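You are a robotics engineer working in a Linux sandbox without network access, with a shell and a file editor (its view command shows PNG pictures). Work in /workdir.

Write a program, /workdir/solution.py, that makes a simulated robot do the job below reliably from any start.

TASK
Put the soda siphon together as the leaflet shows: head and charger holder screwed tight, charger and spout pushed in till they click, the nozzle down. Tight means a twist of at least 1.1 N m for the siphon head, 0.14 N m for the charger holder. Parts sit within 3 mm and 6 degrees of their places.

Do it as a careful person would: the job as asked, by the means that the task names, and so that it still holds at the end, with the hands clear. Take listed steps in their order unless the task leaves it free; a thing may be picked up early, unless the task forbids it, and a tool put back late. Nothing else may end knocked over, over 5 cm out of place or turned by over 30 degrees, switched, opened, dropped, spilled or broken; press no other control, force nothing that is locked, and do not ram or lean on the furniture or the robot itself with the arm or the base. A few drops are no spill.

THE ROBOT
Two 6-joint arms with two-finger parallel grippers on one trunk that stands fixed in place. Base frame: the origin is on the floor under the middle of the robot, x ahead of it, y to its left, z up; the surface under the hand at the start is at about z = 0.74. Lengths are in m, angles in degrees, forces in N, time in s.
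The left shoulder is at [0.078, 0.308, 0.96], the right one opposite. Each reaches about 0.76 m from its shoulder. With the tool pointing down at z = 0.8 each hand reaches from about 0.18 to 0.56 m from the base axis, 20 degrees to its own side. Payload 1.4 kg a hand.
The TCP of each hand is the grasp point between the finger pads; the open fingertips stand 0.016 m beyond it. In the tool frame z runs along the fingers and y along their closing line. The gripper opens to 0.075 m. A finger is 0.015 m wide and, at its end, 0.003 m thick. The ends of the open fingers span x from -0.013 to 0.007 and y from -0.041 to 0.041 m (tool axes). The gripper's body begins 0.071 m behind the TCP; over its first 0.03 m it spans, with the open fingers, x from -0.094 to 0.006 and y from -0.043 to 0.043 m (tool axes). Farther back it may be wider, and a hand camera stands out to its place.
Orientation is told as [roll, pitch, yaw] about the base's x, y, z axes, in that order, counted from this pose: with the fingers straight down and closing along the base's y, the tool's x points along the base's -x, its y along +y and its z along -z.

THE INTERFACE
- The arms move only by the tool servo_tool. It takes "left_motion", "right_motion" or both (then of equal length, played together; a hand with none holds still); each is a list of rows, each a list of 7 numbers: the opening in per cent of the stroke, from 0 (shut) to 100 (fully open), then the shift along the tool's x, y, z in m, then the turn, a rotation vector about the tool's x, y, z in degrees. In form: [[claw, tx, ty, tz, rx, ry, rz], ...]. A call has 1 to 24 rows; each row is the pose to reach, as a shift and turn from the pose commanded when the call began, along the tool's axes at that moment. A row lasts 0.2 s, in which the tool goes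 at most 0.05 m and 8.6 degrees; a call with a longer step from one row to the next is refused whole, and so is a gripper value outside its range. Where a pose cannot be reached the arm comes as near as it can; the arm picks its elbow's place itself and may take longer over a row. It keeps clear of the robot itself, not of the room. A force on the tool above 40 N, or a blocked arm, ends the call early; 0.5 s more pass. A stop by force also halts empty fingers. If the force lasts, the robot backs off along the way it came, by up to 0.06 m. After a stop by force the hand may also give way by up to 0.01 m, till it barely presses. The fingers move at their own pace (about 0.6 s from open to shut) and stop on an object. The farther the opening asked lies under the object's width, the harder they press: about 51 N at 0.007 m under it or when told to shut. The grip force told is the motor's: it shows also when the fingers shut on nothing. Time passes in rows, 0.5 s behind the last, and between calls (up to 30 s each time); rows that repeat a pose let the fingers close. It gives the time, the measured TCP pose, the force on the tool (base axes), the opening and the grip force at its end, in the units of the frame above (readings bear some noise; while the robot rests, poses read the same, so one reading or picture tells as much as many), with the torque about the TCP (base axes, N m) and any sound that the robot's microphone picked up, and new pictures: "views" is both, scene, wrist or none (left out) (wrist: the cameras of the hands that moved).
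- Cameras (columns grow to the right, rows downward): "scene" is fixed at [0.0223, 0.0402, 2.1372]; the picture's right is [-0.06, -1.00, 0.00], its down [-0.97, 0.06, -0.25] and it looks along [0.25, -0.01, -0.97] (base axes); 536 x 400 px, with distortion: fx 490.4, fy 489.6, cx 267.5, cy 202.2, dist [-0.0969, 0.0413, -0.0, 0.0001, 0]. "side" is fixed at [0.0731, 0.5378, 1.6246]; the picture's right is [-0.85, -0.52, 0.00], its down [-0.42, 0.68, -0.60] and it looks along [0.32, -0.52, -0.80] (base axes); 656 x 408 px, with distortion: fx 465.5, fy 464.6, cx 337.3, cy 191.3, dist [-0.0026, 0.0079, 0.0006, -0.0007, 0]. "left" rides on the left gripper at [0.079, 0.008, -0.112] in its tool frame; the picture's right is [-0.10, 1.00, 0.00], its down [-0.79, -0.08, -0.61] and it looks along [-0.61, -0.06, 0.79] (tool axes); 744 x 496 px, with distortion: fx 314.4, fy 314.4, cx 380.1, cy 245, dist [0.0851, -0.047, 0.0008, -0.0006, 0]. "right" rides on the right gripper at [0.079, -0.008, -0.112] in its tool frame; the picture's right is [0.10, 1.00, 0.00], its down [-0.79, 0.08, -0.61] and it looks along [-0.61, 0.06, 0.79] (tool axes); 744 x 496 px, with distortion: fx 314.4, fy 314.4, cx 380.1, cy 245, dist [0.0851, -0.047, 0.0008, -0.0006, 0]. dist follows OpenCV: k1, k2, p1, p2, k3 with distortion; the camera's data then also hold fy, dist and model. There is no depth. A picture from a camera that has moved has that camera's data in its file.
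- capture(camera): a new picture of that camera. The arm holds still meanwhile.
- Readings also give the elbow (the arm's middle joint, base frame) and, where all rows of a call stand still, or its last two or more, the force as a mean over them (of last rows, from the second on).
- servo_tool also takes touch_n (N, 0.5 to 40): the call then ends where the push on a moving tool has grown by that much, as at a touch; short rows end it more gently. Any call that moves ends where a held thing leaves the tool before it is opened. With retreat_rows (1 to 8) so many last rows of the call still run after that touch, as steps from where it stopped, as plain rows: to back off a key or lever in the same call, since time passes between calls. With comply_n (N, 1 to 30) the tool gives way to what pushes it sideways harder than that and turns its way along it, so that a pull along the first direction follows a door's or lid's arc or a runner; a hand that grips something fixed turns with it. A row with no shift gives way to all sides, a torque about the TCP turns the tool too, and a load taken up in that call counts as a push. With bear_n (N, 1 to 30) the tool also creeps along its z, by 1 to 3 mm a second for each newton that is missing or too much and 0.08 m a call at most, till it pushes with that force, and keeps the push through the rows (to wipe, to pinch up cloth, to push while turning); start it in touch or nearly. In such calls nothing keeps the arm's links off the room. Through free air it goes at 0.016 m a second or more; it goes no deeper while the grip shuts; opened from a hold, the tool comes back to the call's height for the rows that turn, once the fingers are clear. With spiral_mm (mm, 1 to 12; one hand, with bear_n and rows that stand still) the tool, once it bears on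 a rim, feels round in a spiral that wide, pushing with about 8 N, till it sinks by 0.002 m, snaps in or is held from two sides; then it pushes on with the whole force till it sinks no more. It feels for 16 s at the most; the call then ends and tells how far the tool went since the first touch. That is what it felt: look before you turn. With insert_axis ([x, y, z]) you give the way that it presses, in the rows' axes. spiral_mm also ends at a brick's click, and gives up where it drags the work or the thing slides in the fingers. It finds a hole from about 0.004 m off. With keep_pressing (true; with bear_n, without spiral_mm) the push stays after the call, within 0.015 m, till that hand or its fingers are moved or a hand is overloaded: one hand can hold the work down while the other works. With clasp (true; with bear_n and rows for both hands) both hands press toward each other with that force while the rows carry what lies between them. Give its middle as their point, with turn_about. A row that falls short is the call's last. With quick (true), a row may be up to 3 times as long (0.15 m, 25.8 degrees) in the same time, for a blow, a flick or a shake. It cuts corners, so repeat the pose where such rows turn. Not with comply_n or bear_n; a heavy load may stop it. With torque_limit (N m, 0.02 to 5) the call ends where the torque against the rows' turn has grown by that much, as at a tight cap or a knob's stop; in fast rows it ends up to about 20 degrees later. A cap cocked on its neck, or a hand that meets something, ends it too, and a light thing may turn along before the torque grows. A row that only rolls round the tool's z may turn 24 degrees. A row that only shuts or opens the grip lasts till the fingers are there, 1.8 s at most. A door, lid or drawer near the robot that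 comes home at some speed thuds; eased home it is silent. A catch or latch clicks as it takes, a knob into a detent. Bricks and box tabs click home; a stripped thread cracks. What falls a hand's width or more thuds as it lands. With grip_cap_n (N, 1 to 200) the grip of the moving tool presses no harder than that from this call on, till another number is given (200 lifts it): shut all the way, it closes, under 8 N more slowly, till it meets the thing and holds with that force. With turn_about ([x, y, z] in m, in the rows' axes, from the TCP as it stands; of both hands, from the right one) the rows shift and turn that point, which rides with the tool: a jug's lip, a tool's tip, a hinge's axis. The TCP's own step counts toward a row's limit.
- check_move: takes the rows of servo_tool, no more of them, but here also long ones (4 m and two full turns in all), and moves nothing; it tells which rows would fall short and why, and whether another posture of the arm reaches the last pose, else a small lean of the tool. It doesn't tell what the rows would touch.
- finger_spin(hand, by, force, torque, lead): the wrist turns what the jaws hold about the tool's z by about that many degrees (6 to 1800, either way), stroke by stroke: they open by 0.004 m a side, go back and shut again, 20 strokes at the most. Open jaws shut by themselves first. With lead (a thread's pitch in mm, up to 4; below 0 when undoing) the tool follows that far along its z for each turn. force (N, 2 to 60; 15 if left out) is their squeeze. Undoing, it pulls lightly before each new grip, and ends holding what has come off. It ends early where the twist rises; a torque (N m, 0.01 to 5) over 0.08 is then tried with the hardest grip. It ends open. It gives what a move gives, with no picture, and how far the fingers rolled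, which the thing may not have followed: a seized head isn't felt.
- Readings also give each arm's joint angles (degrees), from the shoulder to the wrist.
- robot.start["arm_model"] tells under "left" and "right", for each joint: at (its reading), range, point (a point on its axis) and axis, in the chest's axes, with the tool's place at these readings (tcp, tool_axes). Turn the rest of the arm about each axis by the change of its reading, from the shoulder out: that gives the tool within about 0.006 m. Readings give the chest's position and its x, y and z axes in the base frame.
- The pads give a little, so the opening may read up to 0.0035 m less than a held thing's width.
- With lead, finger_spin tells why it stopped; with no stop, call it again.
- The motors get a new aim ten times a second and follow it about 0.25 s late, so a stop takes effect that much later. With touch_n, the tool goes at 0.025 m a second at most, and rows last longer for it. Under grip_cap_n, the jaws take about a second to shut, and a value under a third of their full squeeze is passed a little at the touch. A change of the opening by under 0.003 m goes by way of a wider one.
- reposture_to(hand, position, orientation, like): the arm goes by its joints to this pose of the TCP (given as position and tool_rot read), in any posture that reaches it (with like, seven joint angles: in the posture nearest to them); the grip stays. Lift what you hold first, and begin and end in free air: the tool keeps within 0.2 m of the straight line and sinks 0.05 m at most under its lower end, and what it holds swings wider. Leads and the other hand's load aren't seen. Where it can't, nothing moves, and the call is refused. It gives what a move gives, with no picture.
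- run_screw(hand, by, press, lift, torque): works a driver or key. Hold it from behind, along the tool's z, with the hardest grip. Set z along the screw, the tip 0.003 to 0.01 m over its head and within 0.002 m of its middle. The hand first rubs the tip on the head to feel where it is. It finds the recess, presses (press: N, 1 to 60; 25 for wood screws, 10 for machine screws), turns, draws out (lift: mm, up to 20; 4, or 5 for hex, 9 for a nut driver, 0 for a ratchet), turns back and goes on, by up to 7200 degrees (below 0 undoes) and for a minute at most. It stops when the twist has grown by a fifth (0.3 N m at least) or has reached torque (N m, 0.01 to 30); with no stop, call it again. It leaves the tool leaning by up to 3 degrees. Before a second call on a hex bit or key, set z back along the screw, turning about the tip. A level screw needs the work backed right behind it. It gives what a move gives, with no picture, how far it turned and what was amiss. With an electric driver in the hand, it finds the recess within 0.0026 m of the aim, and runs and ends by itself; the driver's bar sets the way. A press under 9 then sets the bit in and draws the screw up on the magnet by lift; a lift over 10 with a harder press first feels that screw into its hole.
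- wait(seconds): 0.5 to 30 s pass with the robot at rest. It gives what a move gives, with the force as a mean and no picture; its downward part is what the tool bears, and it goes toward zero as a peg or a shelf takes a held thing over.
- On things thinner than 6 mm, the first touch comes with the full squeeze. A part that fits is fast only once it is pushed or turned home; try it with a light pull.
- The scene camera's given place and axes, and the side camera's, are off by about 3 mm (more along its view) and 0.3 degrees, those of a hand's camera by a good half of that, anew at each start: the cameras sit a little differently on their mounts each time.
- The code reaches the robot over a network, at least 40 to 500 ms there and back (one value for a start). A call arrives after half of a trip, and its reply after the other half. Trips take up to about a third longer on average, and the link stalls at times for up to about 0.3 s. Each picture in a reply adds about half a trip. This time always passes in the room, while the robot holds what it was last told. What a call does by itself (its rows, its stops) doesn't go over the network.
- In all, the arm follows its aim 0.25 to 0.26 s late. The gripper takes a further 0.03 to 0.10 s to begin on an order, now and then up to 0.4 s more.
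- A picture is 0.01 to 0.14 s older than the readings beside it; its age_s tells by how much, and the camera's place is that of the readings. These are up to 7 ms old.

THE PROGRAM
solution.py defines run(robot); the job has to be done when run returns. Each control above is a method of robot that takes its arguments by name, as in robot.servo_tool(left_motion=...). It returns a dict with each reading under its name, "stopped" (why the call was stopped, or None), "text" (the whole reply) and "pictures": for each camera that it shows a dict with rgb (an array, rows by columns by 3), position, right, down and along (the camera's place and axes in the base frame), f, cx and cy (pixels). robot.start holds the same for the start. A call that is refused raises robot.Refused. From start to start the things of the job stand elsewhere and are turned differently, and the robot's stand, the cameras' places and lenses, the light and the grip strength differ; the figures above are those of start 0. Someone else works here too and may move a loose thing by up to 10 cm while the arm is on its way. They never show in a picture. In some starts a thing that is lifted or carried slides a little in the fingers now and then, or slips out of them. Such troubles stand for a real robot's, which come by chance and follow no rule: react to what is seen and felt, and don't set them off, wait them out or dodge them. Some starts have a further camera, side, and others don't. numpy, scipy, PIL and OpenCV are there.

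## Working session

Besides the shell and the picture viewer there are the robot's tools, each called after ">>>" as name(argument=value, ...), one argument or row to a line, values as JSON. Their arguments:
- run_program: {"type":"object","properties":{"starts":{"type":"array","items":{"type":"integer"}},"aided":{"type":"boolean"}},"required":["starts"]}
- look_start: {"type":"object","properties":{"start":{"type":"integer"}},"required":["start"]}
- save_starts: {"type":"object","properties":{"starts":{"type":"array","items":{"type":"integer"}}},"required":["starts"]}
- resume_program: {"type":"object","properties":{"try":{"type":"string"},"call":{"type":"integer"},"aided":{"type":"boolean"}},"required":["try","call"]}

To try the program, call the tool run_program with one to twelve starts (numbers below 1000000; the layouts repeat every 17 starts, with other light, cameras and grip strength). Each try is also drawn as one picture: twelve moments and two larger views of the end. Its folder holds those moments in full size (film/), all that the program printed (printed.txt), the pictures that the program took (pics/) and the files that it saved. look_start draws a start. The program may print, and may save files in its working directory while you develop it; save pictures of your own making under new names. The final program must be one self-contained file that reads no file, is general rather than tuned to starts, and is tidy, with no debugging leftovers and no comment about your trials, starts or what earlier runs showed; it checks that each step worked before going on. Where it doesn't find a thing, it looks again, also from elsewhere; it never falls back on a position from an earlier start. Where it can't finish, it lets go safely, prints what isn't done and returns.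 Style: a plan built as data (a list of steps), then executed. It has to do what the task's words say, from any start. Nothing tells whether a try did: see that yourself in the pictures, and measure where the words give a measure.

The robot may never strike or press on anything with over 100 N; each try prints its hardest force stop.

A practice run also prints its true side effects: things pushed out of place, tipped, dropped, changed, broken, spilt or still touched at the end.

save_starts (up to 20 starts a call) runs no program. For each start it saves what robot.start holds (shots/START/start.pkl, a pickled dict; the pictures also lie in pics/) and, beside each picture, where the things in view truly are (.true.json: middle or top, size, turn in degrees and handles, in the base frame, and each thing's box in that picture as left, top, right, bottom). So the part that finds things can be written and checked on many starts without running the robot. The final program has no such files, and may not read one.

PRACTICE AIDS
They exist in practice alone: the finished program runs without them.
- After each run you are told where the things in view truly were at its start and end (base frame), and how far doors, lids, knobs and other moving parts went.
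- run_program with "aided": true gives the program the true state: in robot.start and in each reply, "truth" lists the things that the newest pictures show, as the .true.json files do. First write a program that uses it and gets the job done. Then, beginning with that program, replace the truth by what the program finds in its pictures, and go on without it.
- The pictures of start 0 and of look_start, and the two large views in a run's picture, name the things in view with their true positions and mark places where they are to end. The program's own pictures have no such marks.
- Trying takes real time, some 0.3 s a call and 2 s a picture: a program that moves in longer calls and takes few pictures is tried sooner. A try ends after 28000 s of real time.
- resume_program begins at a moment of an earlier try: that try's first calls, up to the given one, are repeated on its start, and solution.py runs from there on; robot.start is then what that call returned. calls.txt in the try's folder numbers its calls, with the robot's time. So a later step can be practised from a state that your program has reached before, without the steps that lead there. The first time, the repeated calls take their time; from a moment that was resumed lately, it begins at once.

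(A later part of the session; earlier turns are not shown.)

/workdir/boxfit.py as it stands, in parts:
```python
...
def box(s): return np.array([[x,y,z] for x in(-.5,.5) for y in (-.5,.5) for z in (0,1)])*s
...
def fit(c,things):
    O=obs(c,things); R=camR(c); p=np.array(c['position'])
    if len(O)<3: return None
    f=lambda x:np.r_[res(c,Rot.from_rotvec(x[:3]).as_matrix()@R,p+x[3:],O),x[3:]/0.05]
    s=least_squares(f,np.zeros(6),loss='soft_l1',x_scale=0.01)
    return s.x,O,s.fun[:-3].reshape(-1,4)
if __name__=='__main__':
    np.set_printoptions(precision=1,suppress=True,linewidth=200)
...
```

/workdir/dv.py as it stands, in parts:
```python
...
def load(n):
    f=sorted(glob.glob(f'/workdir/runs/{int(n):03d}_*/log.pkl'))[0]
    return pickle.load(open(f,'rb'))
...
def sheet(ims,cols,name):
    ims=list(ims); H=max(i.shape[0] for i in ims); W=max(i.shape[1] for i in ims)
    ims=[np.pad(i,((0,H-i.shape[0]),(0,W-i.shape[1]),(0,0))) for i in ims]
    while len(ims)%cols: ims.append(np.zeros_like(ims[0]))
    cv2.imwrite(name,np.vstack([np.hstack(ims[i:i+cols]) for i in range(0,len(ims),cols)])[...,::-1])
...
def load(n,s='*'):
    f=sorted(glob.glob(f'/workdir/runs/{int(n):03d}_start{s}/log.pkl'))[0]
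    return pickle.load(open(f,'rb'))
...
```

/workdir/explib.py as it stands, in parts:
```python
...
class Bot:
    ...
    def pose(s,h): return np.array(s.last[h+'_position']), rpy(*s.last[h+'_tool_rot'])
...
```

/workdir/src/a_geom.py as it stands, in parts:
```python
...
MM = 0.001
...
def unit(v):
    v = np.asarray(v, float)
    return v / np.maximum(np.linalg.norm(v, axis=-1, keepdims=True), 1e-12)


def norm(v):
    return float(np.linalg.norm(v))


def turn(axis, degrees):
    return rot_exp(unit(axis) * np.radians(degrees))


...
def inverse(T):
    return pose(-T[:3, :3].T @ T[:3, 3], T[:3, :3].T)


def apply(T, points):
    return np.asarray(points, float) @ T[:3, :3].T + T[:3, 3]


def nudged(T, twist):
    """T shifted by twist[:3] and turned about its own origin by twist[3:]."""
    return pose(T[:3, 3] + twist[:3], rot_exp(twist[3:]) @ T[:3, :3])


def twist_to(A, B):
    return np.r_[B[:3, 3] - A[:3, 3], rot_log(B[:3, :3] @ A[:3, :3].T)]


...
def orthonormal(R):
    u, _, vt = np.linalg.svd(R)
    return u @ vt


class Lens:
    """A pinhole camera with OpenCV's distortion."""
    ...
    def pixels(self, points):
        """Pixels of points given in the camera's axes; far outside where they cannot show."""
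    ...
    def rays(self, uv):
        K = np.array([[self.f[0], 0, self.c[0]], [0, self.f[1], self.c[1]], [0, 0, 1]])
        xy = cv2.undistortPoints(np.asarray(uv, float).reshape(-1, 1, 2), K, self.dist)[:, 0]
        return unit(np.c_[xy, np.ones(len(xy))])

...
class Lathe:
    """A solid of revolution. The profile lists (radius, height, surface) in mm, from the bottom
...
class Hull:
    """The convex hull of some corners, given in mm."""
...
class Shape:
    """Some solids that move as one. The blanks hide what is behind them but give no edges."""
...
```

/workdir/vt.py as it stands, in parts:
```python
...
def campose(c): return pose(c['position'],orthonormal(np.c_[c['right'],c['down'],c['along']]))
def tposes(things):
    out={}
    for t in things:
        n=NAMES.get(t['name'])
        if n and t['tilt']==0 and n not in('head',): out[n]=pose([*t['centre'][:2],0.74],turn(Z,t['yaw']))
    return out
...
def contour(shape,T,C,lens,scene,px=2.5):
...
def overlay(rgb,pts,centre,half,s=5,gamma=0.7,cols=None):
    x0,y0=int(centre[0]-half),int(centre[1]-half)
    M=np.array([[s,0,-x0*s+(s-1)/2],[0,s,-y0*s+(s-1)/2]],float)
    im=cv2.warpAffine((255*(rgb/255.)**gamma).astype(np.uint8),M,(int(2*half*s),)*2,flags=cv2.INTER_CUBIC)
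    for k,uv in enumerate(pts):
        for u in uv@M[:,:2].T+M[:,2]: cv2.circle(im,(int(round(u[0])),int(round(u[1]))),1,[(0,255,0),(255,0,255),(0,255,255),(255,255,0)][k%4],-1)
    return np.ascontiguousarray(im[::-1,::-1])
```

```bash
cd /workdir; cat > src/b_shapes.py <<'E'

SURFACES = ("none", "hand", "black", "black top", "red", "chrome", "white", "white top", "blue",
            "orange", "gold", "gold top", "wood", "hole", "steel")

SHAPES = {
    "foot": Shape(Lathe([(0, 0, ""), (45, 0, "black"), (45, 2, "black"), (34, 22, "black"),
                         (31, 22, "black top"), (31, 4, "black"), (0, 4, "black top")])),
    "bottle": Shape(Lathe([(0, 0, ""), (28, 0, "red"), (30, 3, "red"), (30, 110, "red"), (26, 123, "red"),
                           (16.5, 139, "red"), (17, 165, "chrome"), (14, 165, "red"), (14, 140, "chrome"),
                           (0, 140, "chrome")])),
    "sleeve": Shape(Lathe([(9, 0, ""), (11, 0, "white"), (13, 6, "white"), (13, 50, "white"), (17.5, 50, "white"),
                           (17.5, 55, "white"), (14, 56, "white top"), (9, 56, "white top"), (9, 0, "white")])),
    "tube": Shape(Lathe([(0, 0, ""), (4, 0, "blue"), (4, 143, "blue"), (9, 150, "blue"), (15, 152, "blue"),
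                         (15, 156, "blue"), (5, 156, "blue"), (4.5, 171, "blue"), (0, 171, "blue")])),
    "gasket": Shape(Lathe([(6, 0, ""), (15, 0, "orange"), (15, 7, "orange"), (6, 7, "orange"), (6, 0, "orange")])),
    "charger": Shape(Lathe([(0, 0, ""), (4, 0, "gold"), (4, 10, "gold"), (9, 20, "gold"), (9, 57, "gold"),
                            (6.4, 62.4, "gold"), (0, 65, "gold")])),
    "holder": Shape(Lathe([(0, 0, ""), (14, 0, "black"), (14, 35, "black"), (14.7, 36, "black"), (14.7, 62, "black"),
                           (10, 74, "black"), (0, 74, "black")])),
    "block": Shape(Hull(box((-75, 75), (-35, 35), (0, 40)), "wood")),
}

FINGER = ([(5.5, 0, 16), (-6, 0, 16), (5.5, 2.3, 16), (-6, 2.3, 16), (-11, 0, 8), (5, 0, -8), (5, 8.3, -8),
           (-22, 0, -8), (-22, 4, -8)],
          [(5, 0, -8), (5, 8.3, -8), (-22, 0, -8), (-22, 4, -8), (5, 24.5, -50), (5, 3, -50), (-58, 0, -50),
           (-58, 10, -50)],
          box((5, -94), (2, 25.5), (-50, -68)))


def hand_shape(side, width):
    """The gripper in its tool frame at this opening."""
    half, flip = width / 2 / MM, 1 if side == "right" else -1
    fingers = [[Hull([(x, sign * (half + y), z) for x, y, z in corners], "hand") for corners in FINGER]
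               for sign in (-1, 1)]
    slide = Hull(box((4, -40), (-flip * (half + 25), flip * (36 - half)), (-59, -70)), "hand")
    body = Hull(box((2, -94), (-45, 43), (-69, -101)), "hand")
    wrist = Lathe([(0, -170, ""), (31, -170, "hand"), (31, -90, "hand"), (0, -90, "hand")], (-44, 0, 0))
    return Shape(*fingers[0][:2], *fingers[1][:2], blanks=(fingers[0][2], fingers[1][2], slide, body, wrist))

E
cat >> vt.py <<'E'
from explib import rpy
def bil(im,uv):
    uv=uv.astype(np.float32); sh=uv.shape[:-1]; u=uv.reshape(-1,uv.shape[-2],2)
    return cv2.remap(im,u[...,0],u[...,1],cv2.INTER_LINEAR,borderMode=cv2.BORDER_REPLICATE).reshape(*sh,-1)
def respmaps(rgb):
    f=cv2.GaussianBlur(np.sqrt(rgb.astype(np.float32)+8),(0,0),0.8)
    gx=cv2.Sobel(f,cv2.CV_32F,1,0)/8; gy=cv2.Sobel(f,cv2.CV_32F,0,1)/8
    xx=(gx*gx).sum(2);yy=(gy*gy).sum(2);xy=(gx*gy).sum(2)
    mag=np.sqrt(xx+yy)+1e-6; sat=mag/(mag+0.4); c=(xx-yy)/mag**2; s=2*xy/mag**2
    return [cv2.dilate((sat*(c*np.cos(2*a)+s*np.sin(2*a))).astype(np.float32),np.ones((2,2))) for a in np.arange(8)*np.pi/8]
def shiftscore(maps,ct,R):
    S=np.zeros((2*R+1,)*2,np.float32); b=np.round(np.arctan2(ct['n'][:,1],ct['n'][:,0])/(np.pi/8)).astype(int)%8
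    M=[np.pad(m,R+1) for m in maps]
    for (u,v),k in zip(np.round(ct['uv']+0.5).astype(int),b): S+=M[k][v+1:v+2*R+2,u+1:u+2*R+2]
    return S/len(b)
def search(img,ct,L):
    s=np.arange(-L-1,L+1.01,0.5); n=ct['n']; t=np.c_[-n[:,1],n[:,0]]
    pr=sum(bil(img,ct['uv'][:,None]+s[None,:,None]*n[:,None]+k*t[:,None]) for k in(-1,0,1))/3
    g=np.linalg.norm(pr[:,3:]-pr[:,:-3],axis=2); sm=(s[3:]+s[:-3])/2
    pk=(g[:,1:-1]>=g[:,2:])&(g[:,1:-1]>g[:,:-2])
    sc=np.where(pk,g[:,1:-1]*np.exp(-0.5*(sm[1:-1]/(0.8*L))**2),0); i=sc.argmax(1)+1; r=np.arange(len(i))
    a,b,c=g[r,i-1],g[r,i],g[r,i+1]; d=sm[i]+0.5*0.5*(a-c)/np.minimum(a-2*b+c,-1e-6)
    return d,np.where(sc.max(1)>0,b/(b+15),0)
def pixjac(L,C,W,n):
    """d(n.uv)/dW"""
    Ci=inverse(C); u=L.pixels(apply(Ci,W))
    return np.stack([np.sum(n*(L.pixels(apply(Ci,W+1e-5*e))-u),1)/1e-5 for e in np.eye(3)],1)
MOUNT={}
def handpose(c,h,C):
    m=pose([79.1e-3,-8e-3 if h=='right' else 8e-3,-0.112],orthonormal(np.array([[0.0979,0.9952,0],[-0.7871,0.0772,-0.6119],[-0.609,0.0601,0.7909]]).T*([[1,1,1]]*3 if h=='right' else [[-1,1,1],[1,-1,-1],[1,1,1]])))
    return C@inverse(m)
def fitcam(c,h,width,TP,C,Ls=(4,3,2,1.5),coarse=25):
    L=Lens(c); img=c['rgb'].astype(np.float32); hs=hand_shape(h,width)
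    def cts(C):
        scene=[(SHAPES[n],T) for n,T in TP.items() if n in SHAPES]+[(hs,handpose(c,h,C))]
        out={}
        for n,T in TP.items():
            if n not in SHAPES: continue
            ct=contour(SHAPES[n],T,C,L,scene)
            if ct:
                ok=(ct['a']!=1)&(ct['b']!=1); ct={k:v[ok] for k,v in ct.items()}
                if ok.sum()>10: out[n]=ct
        return out
    def solve(C,rows,sig):
        Jm=np.vstack([r[0] for r in rows]); d=np.concatenate([r[1] for r in rows]); w0=np.concatenate([r[2] for r in rows]); x=np.zeros(6)
        for k in range(8):
            e=d-Jm@x; w=w0/(1+(e/sig)**2); H=Jm.T@(w[:,None]*Jm)+np.diag([1e4]*3+[4e2]*3); x=np.linalg.solve(H,Jm.T@(w*d))
        return nudged(C,x),e,w0,H
    def row(C,n,P,nn):
        W=apply(TP[n],P); g=pixjac(L,C,W,nn); return -np.c_[g,np.cross(W-C[:3,3],g)]
    if coarse:
        maps=respmaps(c['rgb'])
        for R in (coarse,8):
            CT=cts(C)
            if not CT: return None
            SS={n:shiftscore(maps,ct,R) for n,ct in CT.items()}
            if R==coarse:
                S=sum(cv2.dilate(s,np.ones((7,7)))*min(len(CT[n]['n']),80) for n,s in SS.items()); S=cv2.GaussianBlur(S,(0,0),1.5); v,u=np.unravel_index(S.argmax(),S.shape)
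                yy,xx=np.mgrid[:2*R+1,:2*R+1]; SS={n:s-0.3*(np.hypot(xx-u,yy-v)>12) for n,s in SS.items()}
            rows=[]
            for n,s in SS.items():
                v,u=np.unravel_index(s.argmax(),s.shape); ct=CT[n]
                rows.append((row(C,n,ct['P'],ct['n']),ct['n']@[u-R,v-R],np.full(len(ct['n']),max(s.max(),0)**2)))
            C=solve(C,rows,2)[0]
    for l in Ls:
        CT=cts(C); rows=[]
        if not CT: return None
        for n,ct in CT.items():
            d,w=search(img,ct,l); ct['d']=d; ct['w']=w; rows.append((row(C,n,ct['P'],ct['n']),d,w))
        C,e,w,H=solve(C,rows,l/3)
    return C,CT,(w*(np.abs(e)<0.7)).sum()/len(w),H
E
cat > an4.py <<'E'
from vt import *; from kin import Arm,J
import boxfit as bf, time
np.set_printoptions(precision=1,suppress=True,linewidth=200)
DB=[]
for run,s in [(4,0),(3,0),(5,0),(4,15)]:
    st,log=load(run,s); TP=tposes(st['truth']); last=st; E={}
    d0=pickle.load(open(f'shots/{s}/start.pkl','rb'))
    for h in('left','right'):
        r=bf.fit(d0['pictures'][h],json.load(open(f'shots/{s}/pics/000_{h}.true.json'))['things']); x=r[0]
        C=campose(d0['pictures'][h]); E[h]=inverse(C)@nudged(C,np.r_[x[3:],x[:3]])
    for i,(n,t,kw,o) in enumerate(log):
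        if 'left_position' in o: last=o
        for h,c in o.get('pictures',{}).items():
            if h not in E: continue
            r=fitcam(c,h,last[h+'_width'],TP,campose(c)@E[h])
            if r is None: continue
            C,CT,q,H=r
            DB.append(dict(run=run,s=s,i=i,h=h,c=c,C=C,q=q,H=H,o={k:v for k,v in last.items() if k not in('pictures','truth')},tag=t,names=list(CT)))
    print(run,s,np.array([d['q'] for d in DB if d['run']==run and d['s']==s])*100)
pickle.dump(DB,open('db.pkl','wb'))
E
time python3 an4.py
```

```text
4 0 [55.1 52.2 54.  53.7 65.  62.6 57.4 54.4 53.7 47.5 62.3 55.7 55.5 56.1 53.9 55.5 55.4 69.4 57.6 54.2 54.5 56.2 57.1 76.6 67.5 66.4 66.7 62.8 63.4 57.8 58.5 56.7 64.6 59.9 56.3 54.6 55.6 56.2 56.3
 53.1 50.3 57.7 47.3 60.3 57.4 60.5 54.2 64.3 65.  66.7 64.8 63.  53.  61.3 61.5 52.3 53.3 59.1 57.  63.2 66.2 59.2 63.1 52.7 64.9 52.8 48.5 52.2 54.6 64.1]
3 0 [49.3 54.8 44.2 49.  60.6 59.1 46.6 63.8 62.5 63.  53.9 50.8 38.  50.5 45.6 44.7]
5 0 [65.  63.7 62.5 62.2 61.8 64.4 49.9 48.5 48.2 50.  48.4 49.3 73.2 72.2 73.9 72.9 73.1 48.9 45.3 49.6 40.2 12.7 59.  48.3]
4 15 [53.5 53.4 57.2 55.3 52.9 52.4 75.  42.5 48.8 48.7 46.4 33.  34.1 37.5 34.6 53.  64.4 56.2 47.9 53.  53.3 52.3 78.2 81.1 63.  73.6 50.2 53.1 53.9 51.4 60.8 57.2 52.6 41.8 47.5 39.7 43.6 46.5 55.7
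 52.  58.8 45.6 43.6 46.9 49.1 21.1 39.6 38.9 41.4 53.  43.2 57.3 65.6 46.9 48.1 41.6 43.1 62.1 64.5 66.5 62.6 38.7 52.7 53.5 57.4 44.1 45.6 47.4]
real	1m19.054s
user	0m42.204s
sys	0m36.351s
```

```bash
cd /workdir; export OMP_NUM_THREADS=1; cat > ba.py <<'E'
import os; os.environ['OMP_NUM_THREADS']='1'; os.environ['OPENBLAS_NUM_THREADS']='1'
from vt import *
import scipy.sparse as sp, scipy.sparse.linalg as spl, sys
np.set_printoptions(precision=1,suppress=True,linewidth=200)
def locate(shape,P):
    """for points on the shape: (solid, vertex, s, radial dir)"""
    best=np.full(len(P),9.); out=[None]*len(P)
    for k,so in enumerate(shape.solids):
        if not isinstance(so,Lathe): continue
        q=P-so.origin; z=q@so.axis; rad=q-z[:,None]*so.axis; r=np.linalg.norm(rad,axis=1); e=unit(rad)
        for j in range(len(so.rz)-1):
            a,b=so.rz[j],so.rz[j+1]; s=np.clip((np.c_[r,z]-a)@(b-a)/((b-a)@(b-a)),0,1); d=np.linalg.norm(np.c_[r,z]-a-s[:,None]*(b-a),axis=1)
            for i in np.where(d<best-1e-7)[0]: best[i]=d[i]; out[i]=(k,j,s[i],e[i])
    return out
def run(DB,TPS,names,Ls=(3,2,1.5),free=None,sigshape=1e-3):
    T0={s:{n:T.copy() for n,T in TP.items()} for s,TP in TPS.items()}
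    for l in Ls:
        idx={}
        def ix(k,n=1):
            if k not in idx: idx[k]=(sum(v[1] for v in idx.values()),n)
            return idx[k][0]
        R=[];Cc=[];V=[];D=[];Wt=[];nr=0;tags=[]
        def add(cols,vals):
            R.append(np.repeat(np.arange(nr,nr+len(vals)),vals.shape[1])); Cc.append(np.broadcast_to(cols,vals.shape).ravel()); V.append(vals.ravel())
        for di,d in enumerate(DB):
            c=d['c'];h=d['h'];C=d['C'];L=Lens(c);img=c['rgb'].astype(np.float32);TP=TPS[d['s']]
            scene=[(SHAPES[n],T) for n,T in TP.items()]+[(hand_shape(h,d['o'][h+'_width']),handpose(c,h,C))]
            for n in names:
                if n not in TP: continue
                T=TP[n]; ct=contour(SHAPES[n],T,C,L,scene)
                if not ct: continue
                ok=(ct['a']!=1)&(ct['b']!=1); ct={k:v[ok] for k,v in ct.items()}
                if ok.sum()<10: continue
                dd,w=search(img,ct,l); W=apply(T,ct['P']); g=pixjac(L,C,W,ct['n'])
                add(ix(('c',di),6)+np.arange(6),-np.c_[g,np.cross(W-C[:3,3],g)])
                add(ix(('p',d['s'],n),6)+np.arange(6),np.c_[g,np.cross(W-T[:3,3],g)])
                if n!='block':
                    gl=g@T[:3,:3]; lo=locate(SHAPES[n],ct['P']); cols=[];vals=[]
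                    for (k,j,s,e),gg in zip(lo,gl):
                        so=SHAPES[n].solids[k]; b=ix(('s',n,k),2*len(so.rz))+2*j; gr=gg@e; gz=gg@so.axis
                        b2=ix(('o',n,k),3)
                        cols.append([b,b+1,b+2,b+3,b2,b2+1,b2+2]); vals.append([(1-s)*gr,(1-s)*gz,s*gr,s*gz,*gg])
                    add(np.array(cols),np.array(vals))
                D.append(dd);Wt.append(w);nr+=len(dd); tags+=[(di,n)]*len(dd)
        N=sum(v[1] for v in idx.values()); Jm=sp.csr_matrix((np.concatenate(V),(np.concatenate(R),np.concatenate(Cc))),shape=(nr,N)); D=np.concatenate(D);Wt=np.concatenate(Wt)
        Pi=np.zeros((N,N)); b0=np.zeros(N)
        for k,(a,n) in idx.items():
            if k[0]=='c': w=np.array([1/0.02]*3+[1/0.1]*3)**2
            if k[0]=='p':
                w=np.array([1/1e-4,1/1e-4,1/1e-6,1e5,1e5,1/0.003 if k[2]=='block' else 1e5])**2
                if k[2] in('tube','spout','head'): w=np.array([1/3e-3,1/3e-3,1/1e-6 if k[2]=='head' else 1e3,*([1e5,1e5] if k[2]=='head' else [30,30]),30])**2
                else: b0[a:a+6]=w*twist_to(TPS[k[1]][k[2]],T0[k[1]][k[2]])
            if k[0]=='o': w=np.full(3,(1e6 if k[2]==0 else 1e3)**2)
            if k[0]=='s':
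                rz=SHAPES[k[1]].solids[k[2]].rz; w=np.full(n,(3/sigshape)**2); w[0::2][rz[:,0]==0]=1e14; w[1::2][rz[:,1]==0]=1e14
                for j in range(len(rz)-1):
                    for c in(0,1):
                        if abs(rz[j,c]-rz[j+1,c])<3e-5:
                            i1,i2=a+2*j+c,a+2*j+2+c; Pi[[i1,i2],[i1,i2]]+=1e14; Pi[[i1,i2],[i2,i1]]-=1e14
            Pi[a+np.arange(n),a+np.arange(n)]+=w
        x=np.zeros(N)
        for it in range(6):
            e=D-Jm@x; w=Wt/(1+(e/(l/3))**2); H=(Jm.T@sp.diags(w)@Jm).toarray()+Pi; x=np.linalg.solve(H,Jm.T@(w*D)+b0)
        for k,(a,n) in idx.items():
            if k[0]=='c': DB[k[1]]['C']=nudged(DB[k[1]]['C'],x[a:a+6]); DB[k[1]]['H']=H[a:a+6,a:a+6]
            if k[0]=='p': TPS[k[1]][k[2]]=nudged(TPS[k[1]][k[2]],x[a:a+6])
            if k[0]=='s': SHAPES[k[1]].solids[k[2]].rz+=x[a:a+n].reshape(-1,2)
            if k[0]=='o': SHAPES[k[1]].solids[k[2]].origin+=x[a:a+n]
        good=Wt*(np.abs(e)<0.7); dis=np.array([t[0] for t in tags]); ns=np.array([t[1] for t in tags])
        for di,d in enumerate(DB): d['q']=good[dis==di].mean() if (dis==di).any() else 0
        print('L',l,'good',good.mean().round(3),{n:good[ns==n].mean().round(2).item() for n in names})
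    for n in names:
        for so in SHAPES[n].solids:
            if isinstance(so,Lathe): print(n,so.origin*1000,[(round(r*1000,1),round(z*1000,1)) for r,z in so.rz.tolist()])
def show(DB,TPS,sel,name='v/a.png',cols=4,size=400):
    ims=[]
    for run,s,i,n in sel:
        d=[d for d in DB if (d['run'],d['s'],d['i'])==(run,s,i)][0]; c=d['c'];L=Lens(c);C=d['C'];TP=TPS[s];h=d['h']
        scene=[(SHAPES[m],T) for m,T in TP.items()]+[(hand_shape(h,d['o'][h+'_width']),handpose(c,h,C))]
        ct=contour(SHAPES[n],TP[n],C,L,scene,px=3); uv=ct['uv']; half=np.ptp(uv,axis=0).max()/2+8
        ims.append(overlay(c['rgb'],[uv],(uv.min(0)+uv.max(0))/2,half,size/2/half))
    sheet(ims,cols,name)
if __name__=='__main__':
    DB=[d for d in pickle.load(open('db.pkl','rb')) if d['q']>0.42 and d['s']==0]
    TPS={s:tposes(load(4,s)[0]['truth']) for s in(0,)}
    run(DB,TPS,list(TPS[0]),Ls=(4,3,2,1.5))
    pickle.dump((DB,TPS),open('db2.pkl','wb'))
    print([(d['run'],d['i']) for d in DB if d['run']!=4])
    I3=[d['i'] for d in DB if d['run']==3]; I5=[d['i'] for d in DB if d['run']==5 and d['tag']=='side']
    show(DB,TPS,[(5,0,I5[0],'bottle'),(3,0,19,'bottle'),(5,0,I5[-3],'sleeve'),(3,0,21,'gasket'),(5,0,I5[-2],'charger'),(5,0,I5[-1],'holder'),(3,0,14,'foot'),(3,0,8,'block')],size=480)
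E
time python3 ba.py
```

```text
L 4 good 0.638 {'foot': 0.5799999833106995, 'bottle': 0.5899999737739563, 'sleeve': 0.6299999952316284, 'gasket': 0.6000000238418579, 'charger': 0.7200000286102295, 'holder': 0.8399999737739563, 'block': 0.6899999976158142}
L 3 good 0.679 {'foot': 0.6399999856948853, 'bottle': 0.6299999952316284, 'sleeve': 0.6600000262260437, 'gasket': 0.7300000190734863, 'charger': 0.75, 'holder': 0.8500000238418579, 'block': 0.699999988079071}
L 2 good 0.703 {'foot': 0.6800000071525574, 'bottle': 0.6700000166893005, 'sleeve': 0.6700000166893005, 'gasket': 0.7599999904632568, 'charger': 0.7699999809265137, 'holder': 0.8500000238418579, 'block': 0.699999988079071}
L 1.5 good 0.711 {'foot': 0.6800000071525574, 'bottle': 0.6800000071525574, 'sleeve': 0.6899999976158142, 'gasket': 0.7699999809265137, 'charger': 0.7699999809265137, 'holder': 0.8500000238418579, 'block': 0.7099999785423279}
foot [-0.  0. -0.] [(-0.0, -0.3), (44.8, -0.3), (44.8, 4.5), (35.4, 21.3), (32.5, 21.3), (32.5, 2.6), (0.0, 2.6)]
bottle [0. 0. 0.] [(-0.0, 1.0), (27.3, 1.0), (29.6, 4.1), (29.6, 115.3), (28.6, 120.3), (18.3, 143.0), (17.5, 164.8), (14.2, 164.8), (14.2, 139.9), (0.0, 139.9)]
sleeve [-0. -0. -0.] [(9.5, -0.5), (12.1, -0.5), (13.8, 4.6), (13.8, 53.7), (17.7, 53.7), (17.7, 55.5), (14.2, 53.6), (9.2, 53.6), (9.2, 0.1)]
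gasket [ 0. -0. -0.] [(6.7, -0.5), (16.0, -0.5), (16.0, 6.1), (6.4, 6.1), (6.4, -0.5)]
charger [-0. -0.  0.] [(-0.0, 1.1), (4.0, 1.1), (4.0, 9.1), (8.7, 20.7), (8.7, 57.3), (6.9, 62.7), (0.1, 66.1)]
holder [ 0.  0. -0.] [(-0.0, -0.1), (14.1, -0.1), (14.1, 34.7), (15.1, 36.7), (15.1, 61.3), (10.8, 71.5), (0.0, 71.5)]
[(3, 0), (3, 1), (3, 2), (3, 3), (3, 5), (3, 6), (3, 7), (3, 8), (3, 9), (3, 10), (3, 12), (3, 13), (3, 18), (3, 19), (3, 21), (5, 2), (5, 3), (5, 4), (5, 5), (5, 6), (5, 7), (5, 10), (5, 11), (5, 12), (5, 13), (5, 14), (5, 15), (5, 16), (5, 18), (5, 20), (5, 22), (5, 24), (5, 27), (5, 29), (5, 30), (5, 37), (5, 38)]Traceback (most recent call last):
  File "/workdir/ba.py", line 90, in <module>
    show(DB,TPS,[(5,0,I5[0],'bottle'),(3,0,19,'bottle'),(5,0,I5[-3],'sleeve'),(3,0,21,'gasket'),(5,0,I5[-2],'charger'),(5,0,I5[-1],'holder'),(3,0,14,'foot'),(3,0,8,'block')],size=480)
    ~~~~^^^^^^^^^^^^^^^^^^^^^^^^^^^^^^^^^^^^^^^^^^^^^^^^^^^^^^^^^^^^^^^^^^^^^^^^^^^^^^^^^^^^^^^^^^^^^^^^^^^^^^^^^^^^^^^^^^^^^^^^^^^^^^^^^^^^^^^^^^^^^^^^^^^^^^^^^^^^^^^^^^^^^^^^^^^^^^^
  File "/workdir/ba.py", line 78, in show
    d=[d for d in DB if (d['run'],d['s'],d['i'])==(run,s,i)][0]; c=d['c'];L=Lens(c);C=d['C'];TP=TPS[s];h=d['h']
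      ~~~~~~~~~~~~~~~~~~~~~~~~~~~~~~~~~~~~~~~~~~~~~~~~~~~~~~^^^
IndexError: list index out of range

real	0m33.743s
user	0m21.598s
sys	0m10.631s
```

```bash
cd /workdir; cat > an5.py <<'E'
from ba import *
DB,TPS=pickle.load(open('db2.pkl','rb'))
G={(d['run'],d['i']):d for d in DB}
def tri(obs):
    A=np.zeros((3,3));B=np.zeros(3)
    for k,(x,y) in obs.items():
        d=G[(3,k)]; r=d['C'][:3,:3]@Lens(d['c']).rays([(494.5-x/2,249.5-y/2)])[0]; N=np.eye(3)-np.outer(r,r); A+=N;B+=N@d['C'][:3,3]
    return np.linalg.solve(A,B)
dome=tri({0:(232,128),1:(297,125),2:(285,225),3:(298,162),5:(130,125),6:(157,168)})
R=turn(Z,160); O=np.r_[dome[:2],.74]; print(dome*1000)
for n,o in dict(brass={0:(143,320),1:(102,158),2:(138,157),3:(142,210),5:(198,293),6:(312,297)},tip={0:(378,250),1:(332,385),3:(390,390),5:(260,150),6:(260,157)},boss={0:(137,110),1:(272,65),5:(20,198),6:(65,275)},
   root={0:(240,135),1:(297,132),3:(312,165),5:(142,125),6:(163,152)},k1={0:(300,147),1:(320,180),3:(350,190),5:(195,90),6:(230,103)},k2={0:(365,195),1:(338,290),3:(385,280),5:(250,98),6:(252,107)}).items():
    print(n,(tri(o)-O)@R*1000)
B=TPS[0]['block']
def tri2(obs): return apply(inverse(B),tri(obs))*1000
print('spout cap',tri2({7:(285,273),8:(187,378),9:(207,242),10:(78,222)}),'plug',tri2({7:(148,175),8:(255,175),9:(272,115),10:(288,257)}))
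print('hole',tri2({8:(25,238),9:(62,165),10:(165,141)}))
print(apply(inverse(B),[0.319, -0.327, 0.778])*1000)
E
python3 an5.py
```

```text
[374.4 -21.5 798.2]
brass [50.8  0.3 53.8]
tip [-1.5 47.1 19.5]
boss [ -0.1 -33.2  48. ]
root [-0.3  3.3 59.1]
k1 [ 0.4 22.7 65.1]
k2 [-1.4 40.5 49.8]
spout cap [ 50.2 -18.8  54.7] plug [50.2 28.9 47.7]
hole [ 0.   0.1 39.9]
[49.5  2.3 38. ]
```

```bash
cd /workdir; python3 - <<'E'
s=open('src/b_shapes.py').read()
a=s.index('SHAPES = {'); b=s.index('FINGER =')
s=s[:a]+'''def rod(a, b, radius, surface):
    length = norm(np.subtract(b, a))
    return Lathe([(0, 0, ""), (radius, 0, surface), (radius, length, surface), (0, length, surface)],
                 a, np.subtract(b, a))


SHAPES = {
    "foot": Shape(Lathe([(0, 0, ""), (45, 0, "black"), (45, 4, "black"), (35.5, 22, "black"),
                         (32.5, 22, "black top"), (32.5, 3, "black"), (0, 3, "black top")])),
    "bottle": Shape(Lathe([(0, 0, ""), (27, 0, "red"), (30, 4, "red"), (30, 114, "red"), (26, 126, "red"),
                           (17.5, 141, "red"), (17.5, 165, "chrome"), (14.3, 165, "red"), (14.3, 140, "chrome"),
                           (0, 140, "chrome")])),
    "sleeve": Shape(Lathe([(9, 0, ""), (12, 0, "white"), (13.6, 5, "white"), (13.6, 49, "white"), (17.5, 49, "white"),
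                           (17.5, 54, "white"), (14, 56, "white top"), (9, 56, "white top"), (9, 0, "white")])),
    "tube": Shape(Lathe([(0, 0, ""), (4, 0, "blue"), (4, 140, "blue"), (8.5, 147, "blue"), (8.5, 152, "blue"),
                         (15, 152, "blue"),
                         (15, 156, "blue"), (5.5, 156, "blue"), (5.5, 167, "blue"), (4, 171, "blue"), (0, 171, "blue")])),
    "gasket": Shape(Lathe([(6.5, 0, ""), (16, 0, "orange"), (16, 6.5, "orange"), (6.5, 6.5, "orange"), (6.5, 0, "orange")])),
    "head": Shape(Lathe([(0, 0, ""), (24, 0, "black"), (24, 18, "black"), (23.5, 23, "chrome"), (16, 32, "chrome"),
                         (16, 50, "chrome"), (10, 58, "chrome"), (0, 58, "chrome")]),
                  Lathe([(0, 10, ""), (8.5, 10, "chrome"), (8.5, 33, "chrome"), (5, 33, "chrome"), (5, 20, "hole"),
                         (0, 20, "hole")], (0, 0, 48), -Y),
                  Lathe([(0, 28, ""), (14, 28, "chrome"), (14, 41, "chrome"), (10, 41, "chrome"), (10, 52, "gold"),
                         (9, 54, "gold top"), (5.5, 54, "gold top"), (5.5, 44, "gold"), (0, 44, "gold")], (51, 0, 0)),
                  rod((0, 3, 59), (0, 23, 65), 3.5, "black"), rod((0, 22, 65.5), (0, 41, 50), 3.5, "black"),
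                  rod((0, 40, 51), (0, 47, 19), 3.5, "black"),
                  blanks=[Hull(box((12, 40), (-5, 5), (31, 41)), "chrome")]),
    "spout": Shape(Lathe([(0, -30, ""), (8, -30, "black"), (8, 0, "black"), (5, 0, "black"), (5, 9, "black"),
                          (4, 11, "black"), (0, 11, "black")], axis=X),
                   Lathe([(0, -27, ""), (4.5, -27, "black"), (4.5, -7, "black"), (7.5, -7, "black"), (7.5, 5, "black"),
                          (5, 7, "black"), (0, 7, "black")], (-38, 0, 0))),
    "charger": Shape(Lathe([(0, 0, ""), (4, 0, "gold"), (4, 9, "gold"), (9, 20, "gold"), (9, 57, "gold"),
                            (6.7, 62.4, "gold"), (0, 65, "gold")])),
    "holder": Shape(Lathe([(0, 0, ""), (14, 0, "black"), (14, 35, "black"), (15, 36.5, "black"), (15, 61.5, "black"),
                           (10.5, 73, "black"), (0, 73, "black")])),
    "block": Shape(Hull(box((-75, 75), (-35, 35), (0, 40)), "wood")),
}

'''+s[b:]
open('src/b_shapes.py','w').write(s)
E
cat > an6.py <<'E'
from ba import *
DB,TPS=pickle.load(open('db2.pkl','rb'))
old={(d['run'],d['i']) for d in DB}
DB+=[d for d in pickle.load(open('db.pkl','rb')) if d['s']==0 and (d['run'],d['i']) not in old and d['q']>0.3]
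TP=TPS[0]
TP['head']=pose([.3744,-.0215,.74],turn(Z,160))
TP['spout']=TP['block']@pose([.0502,.019,.0477],turn(Z,90))
R=turn(Z,98)@turn(Y,86); TP['tube']=pose(np.array([.552,.033,.75])-R[:,2]*.0855,R)
run(DB,TPS,list(TP),Ls=(4,3,2,2,1.5),sigshape=1.5e-3)
pickle.dump((DB,TPS,SHAPES),open('db3.pkl','wb'))
print(inverse(TP['block'])@TP['spout']*1000,TP['head']*1000,TP['tube']*1000)
show(DB,TPS,[(5,0,24,'bottle'),(3,0,19,'bottle'),(5,0,34,'sleeve'),(3,0,21,'gasket'),(5,0,37,'charger'),(5,0,38,'holder'),(3,0,14,'foot'),(3,0,21,'tube'),(3,0,1,'head'),(5,0,27,'head'),(5,0,29,'head'),(3,0,10,'spout')],size=480)
E
python3 -c "
import pickle
print([(d['i'],d['names']) for d in pickle.load(open('db.pkl','rb')) if d['run']==5 and d['tag']=='side'])" | cut -c1-600; time python3 an6.py
```

```text
[(27, ['foot', 'bottle', 'gasket', 'charger', 'holder', 'block']), (29, ['foot', 'bottle', 'charger', 'holder', 'block']), (30, ['foot', 'sleeve', 'charger', 'holder', 'block']), (34, ['bottle', 'sleeve', 'gasket']), (35, ['bottle', 'sleeve', 'gasket']), (37, ['foot', 'charger', 'holder']), (38, ['foot', 'sleeve', 'holder'])]
L 4 good 0.599 {'foot': 0.6100000143051147, 'bottle': 0.6200000047683716, 'sleeve': 0.6200000047683716, 'gasket': 0.6899999976158142, 'charger': 0.7200000286102295, 'holder': 0.8399999737739563, 'block': 0.7099999785423279, 'head': 0.44999998807907104, 'spout': 0.6600000262260437, 'tube': 0.5099999904632568}
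L 3 good 0.629 {'foot': 0.6399999856948853, 'bottle': 0.6399999856948853, 'sleeve': 0.6200000047683716, 'gasket': 0.7699999809265137, 'charger': 0.75, 'holder': 0.8500000238418579, 'block': 0.7200000286102295, 'head': 0.5, 'spout': 0.7099999785423279, 'tube': 0.550000011920929}
L 2 good 0.658 {'foot': 0.6800000071525574, 'bottle': 0.6600000262260437, 'sleeve': 0.6299999952316284, 'gasket': 0.7900000214576721, 'charger': 0.7699999809265137, 'holder': 0.8500000238418579, 'block': 0.7300000190734863, 'head': 0.5400000214576721, 'spout': 0.7099999785423279, 'tube': 0.6299999952316284}
L 2 good 0.665 {'foot': 0.6800000071525574, 'bottle': 0.6600000262260437, 'sleeve': 0.6399999856948853, 'gasket': 0.7900000214576721, 'charger': 0.7699999809265137, 'holder': 0.8500000238418579, 'block': 0.7300000190734863, 'head': 0.550000011920929, 'spout': 0.7099999785423279, 'tube': 0.6499999761581421}
L 1.5 good 0.673 {'foot': 0.6800000071525574, 'bottle': 0.6700000166893005, 'sleeve': 0.6499999761581421, 'gasket': 0.800000011920929, 'charger': 0.7699999809265137, 'holder': 0.8500000238418579, 'block': 0.7300000190734863, 'head': 0.5799999833106995, 'spout': 0.7099999785423279, 'tube': 0.6600000262260437}
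foot [-0. -0. -0.] [(-0.0, -0.0), (44.8, -0.0), (44.8, 4.8), (35.5, 21.6), (32.5, 21.6), (32.5, 2.8), (0.0, 2.8)]
bottle [0. 0. 0.] [(-0.0, 0.3), (26.2, 0.3), (29.6, 4.4), (29.6, 117.4), (28.3, 121.4), (17.6, 142.7), (17.6, 165.2), (14.2, 165.2), (14.2, 140.0), (0.0, 140.0)]
sleeve [-0. -0. -0.] [(9.7, -0.4), (12.0, -0.4), (13.7, 4.2), (13.7, 49.9), (17.6, 49.9), (17.6, 55.8), (17.7, 55.6), (9.4, 55.6), (9.4, 0.2)]
gasket [ 0. -0. -0.] [(7.6, -0.1), (16.0, -0.1), (16.0, 6.5), (6.4, 6.5), (6.4, -0.3)]
charger [-0.  0.  0.] [(-0.0, 1.2), (4.0, 1.2), (4.0, 8.9), (8.8, 21.1), (8.8, 57.3), (6.9, 62.9), (0.1, 66.4)]
holder [ 0. -0. -0.] [(0.0, 0.1), (14.2, 0.1), (14.2, 34.5), (15.1, 37.1), (15.1, 61.5), (10.9, 71.8), (0.0, 71.8)]
head [-0. -0.  0.] [(-0.0, -0.4), (24.8, -0.4), (24.8, 19.8), (22.5, 22.9), (17.9, 32.0), (17.9, 51.2), (12.3, 57.2), (0.0, 57.2)]
head [-0.8  0.3 47.1] [(0.0, 10.0), (7.0, 10.0), (7.0, 32.8), (3.6, 32.8), (3.6, 20.1), (0.0, 20.1)]
head [52.1 -0.9  0.3] [(0.0, 26.7), (13.1, 26.7), (13.1, 41.7), (10.1, 41.7), (10.1, 53.0), (8.8, 54.4), (6.0, 54.4), (6.0, 43.7), (0.0, 43.7)]
head [ 0.2  3.2 57.8] [(-0.0, 0.7), (4.3, 0.7), (4.3, 19.8), (0.0, 19.8)]
head [ 0.7 23.3 63.6] [(-0.0, 0.8), (4.2, 0.8), (4.2, 23.0), (0.0, 23.0)]
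head [ 0.8 40.4 51.9] [(-0.0, 1.1), (4.0, 1.1), (4.0, 30.9), (0.0, 30.9)]
spout [-0.  0. -0.] [(-0.0, -27.8), (8.1, -27.8), (8.1, -0.4), (4.6, -0.4), (4.6, 9.8), (3.7, 11.6), (0.0, 11.6)]
spout [-36.1  -0.1   0.8] [(0.0, -27.0), (4.6, -27.0), (4.6, -5.6), (7.3, -5.6), (7.3, 4.2), (5.1, 6.1), (0.0, 6.1)]
tube [ 0. -0.  0.] [(-0.0, 0.4), (4.0, 0.4), (4.0, 138.5), (9.0, 144.3), (9.0, 150.1), (14.7, 150.1), (14.7, 155.0), (5.3, 155.0), (5.3, 169.1), (3.9, 170.8), (0.0, 170.8)]
[[    4.9 -1000.     -6.3    50. ]
 [ 1000.      4.9     0.6    18.1]
 [   -0.6    -6.3  1000.     47.4]
 [    0.      0.      0.   1000. ]] [[-945.1 -326.7    0.   375.1]
 [ 326.7 -945.1    0.   -21.9]
 [   0.     0.  1000.   740. ]
 [   0.     0.     0.  1000. ]] [[ -10.6 -989.4 -145.   564.9]
 [  75.5 -145.4  986.5  -50.7]
 [-997.1   -0.5   76.2  743.1]
 [   0.     0.     0.  1000. ]]Traceback (most recent call last):
  File "/workdir/an6.py", line 12, in <module>
    show(DB,TPS,[(5,0,24,'bottle'),(3,0,19,'bottle'),(5,0,34,'sleeve'),(3,0,21,'gasket'),(5,0,37,'charger'),(5,0,38,'holder'),(3,0,14,'foot'),(3,0,21,'tube'),(3,0,1,'head'),(5,0,27,'head'),(5,0,29,'head'),(3,0,10,'spout')],size=480)
    ~~~~^^^^^^^^^^^^^^^^^^^^^^^^^^^^^^^^^^^^^^^^^^^^^^^^^^^^^^^^^^^^^^^^^^^^^^^^^^^^^^^^^^^^^^^^^^^^^^^^^^^^^^^^^^^^^^^^^^^^^^^^^^^^^^^^^^^^^^^^^^^^^^^^^^^^^^^^^^^^^^^^^^^^^^^^^^^^^^^^^^^^^^^^^^^^^^^^^^^^^^^^^^^^^^^^^^^^^^^^^^^^^^^^
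  File "/workdir/ba.py", line 80, in show
    ct=contour(SHAPES[n],TP[n],C,L,scene,px=3); uv=ct['uv']; half=np.ptp(uv,axis=0).max()/2+8
                                                   ~~^^^^^^
TypeError: 'NoneType' object is not subscriptable

real	0m58.484s
user	0m49.747s
sys	0m7.758s
```

```bash
cd /workdir; cat > an7.py <<'E'
from ba import *
import vt
DB,TPS,S=pickle.load(open('db3.pkl','rb')); SHAPES.update(S)
have={(d['run'],d['i']) for d in DB}
sel=[(5,0,27,'bottle'),(3,0,19,'bottle'),(5,0,34,'sleeve'),(3,0,21,'gasket'),(5,0,37,'charger'),(5,0,38,'holder'),(3,0,13,'foot'),(5,0,34,'tube'),(3,0,1,'head'),(5,0,30,'head'),(5,0,29,'head'),(3,0,9,'spout')]
show(DB,TPS,[s for s in sel if (s[0],s[2]) in have],size=480)
E
python3 an7.py
```

```text
(no output)
```

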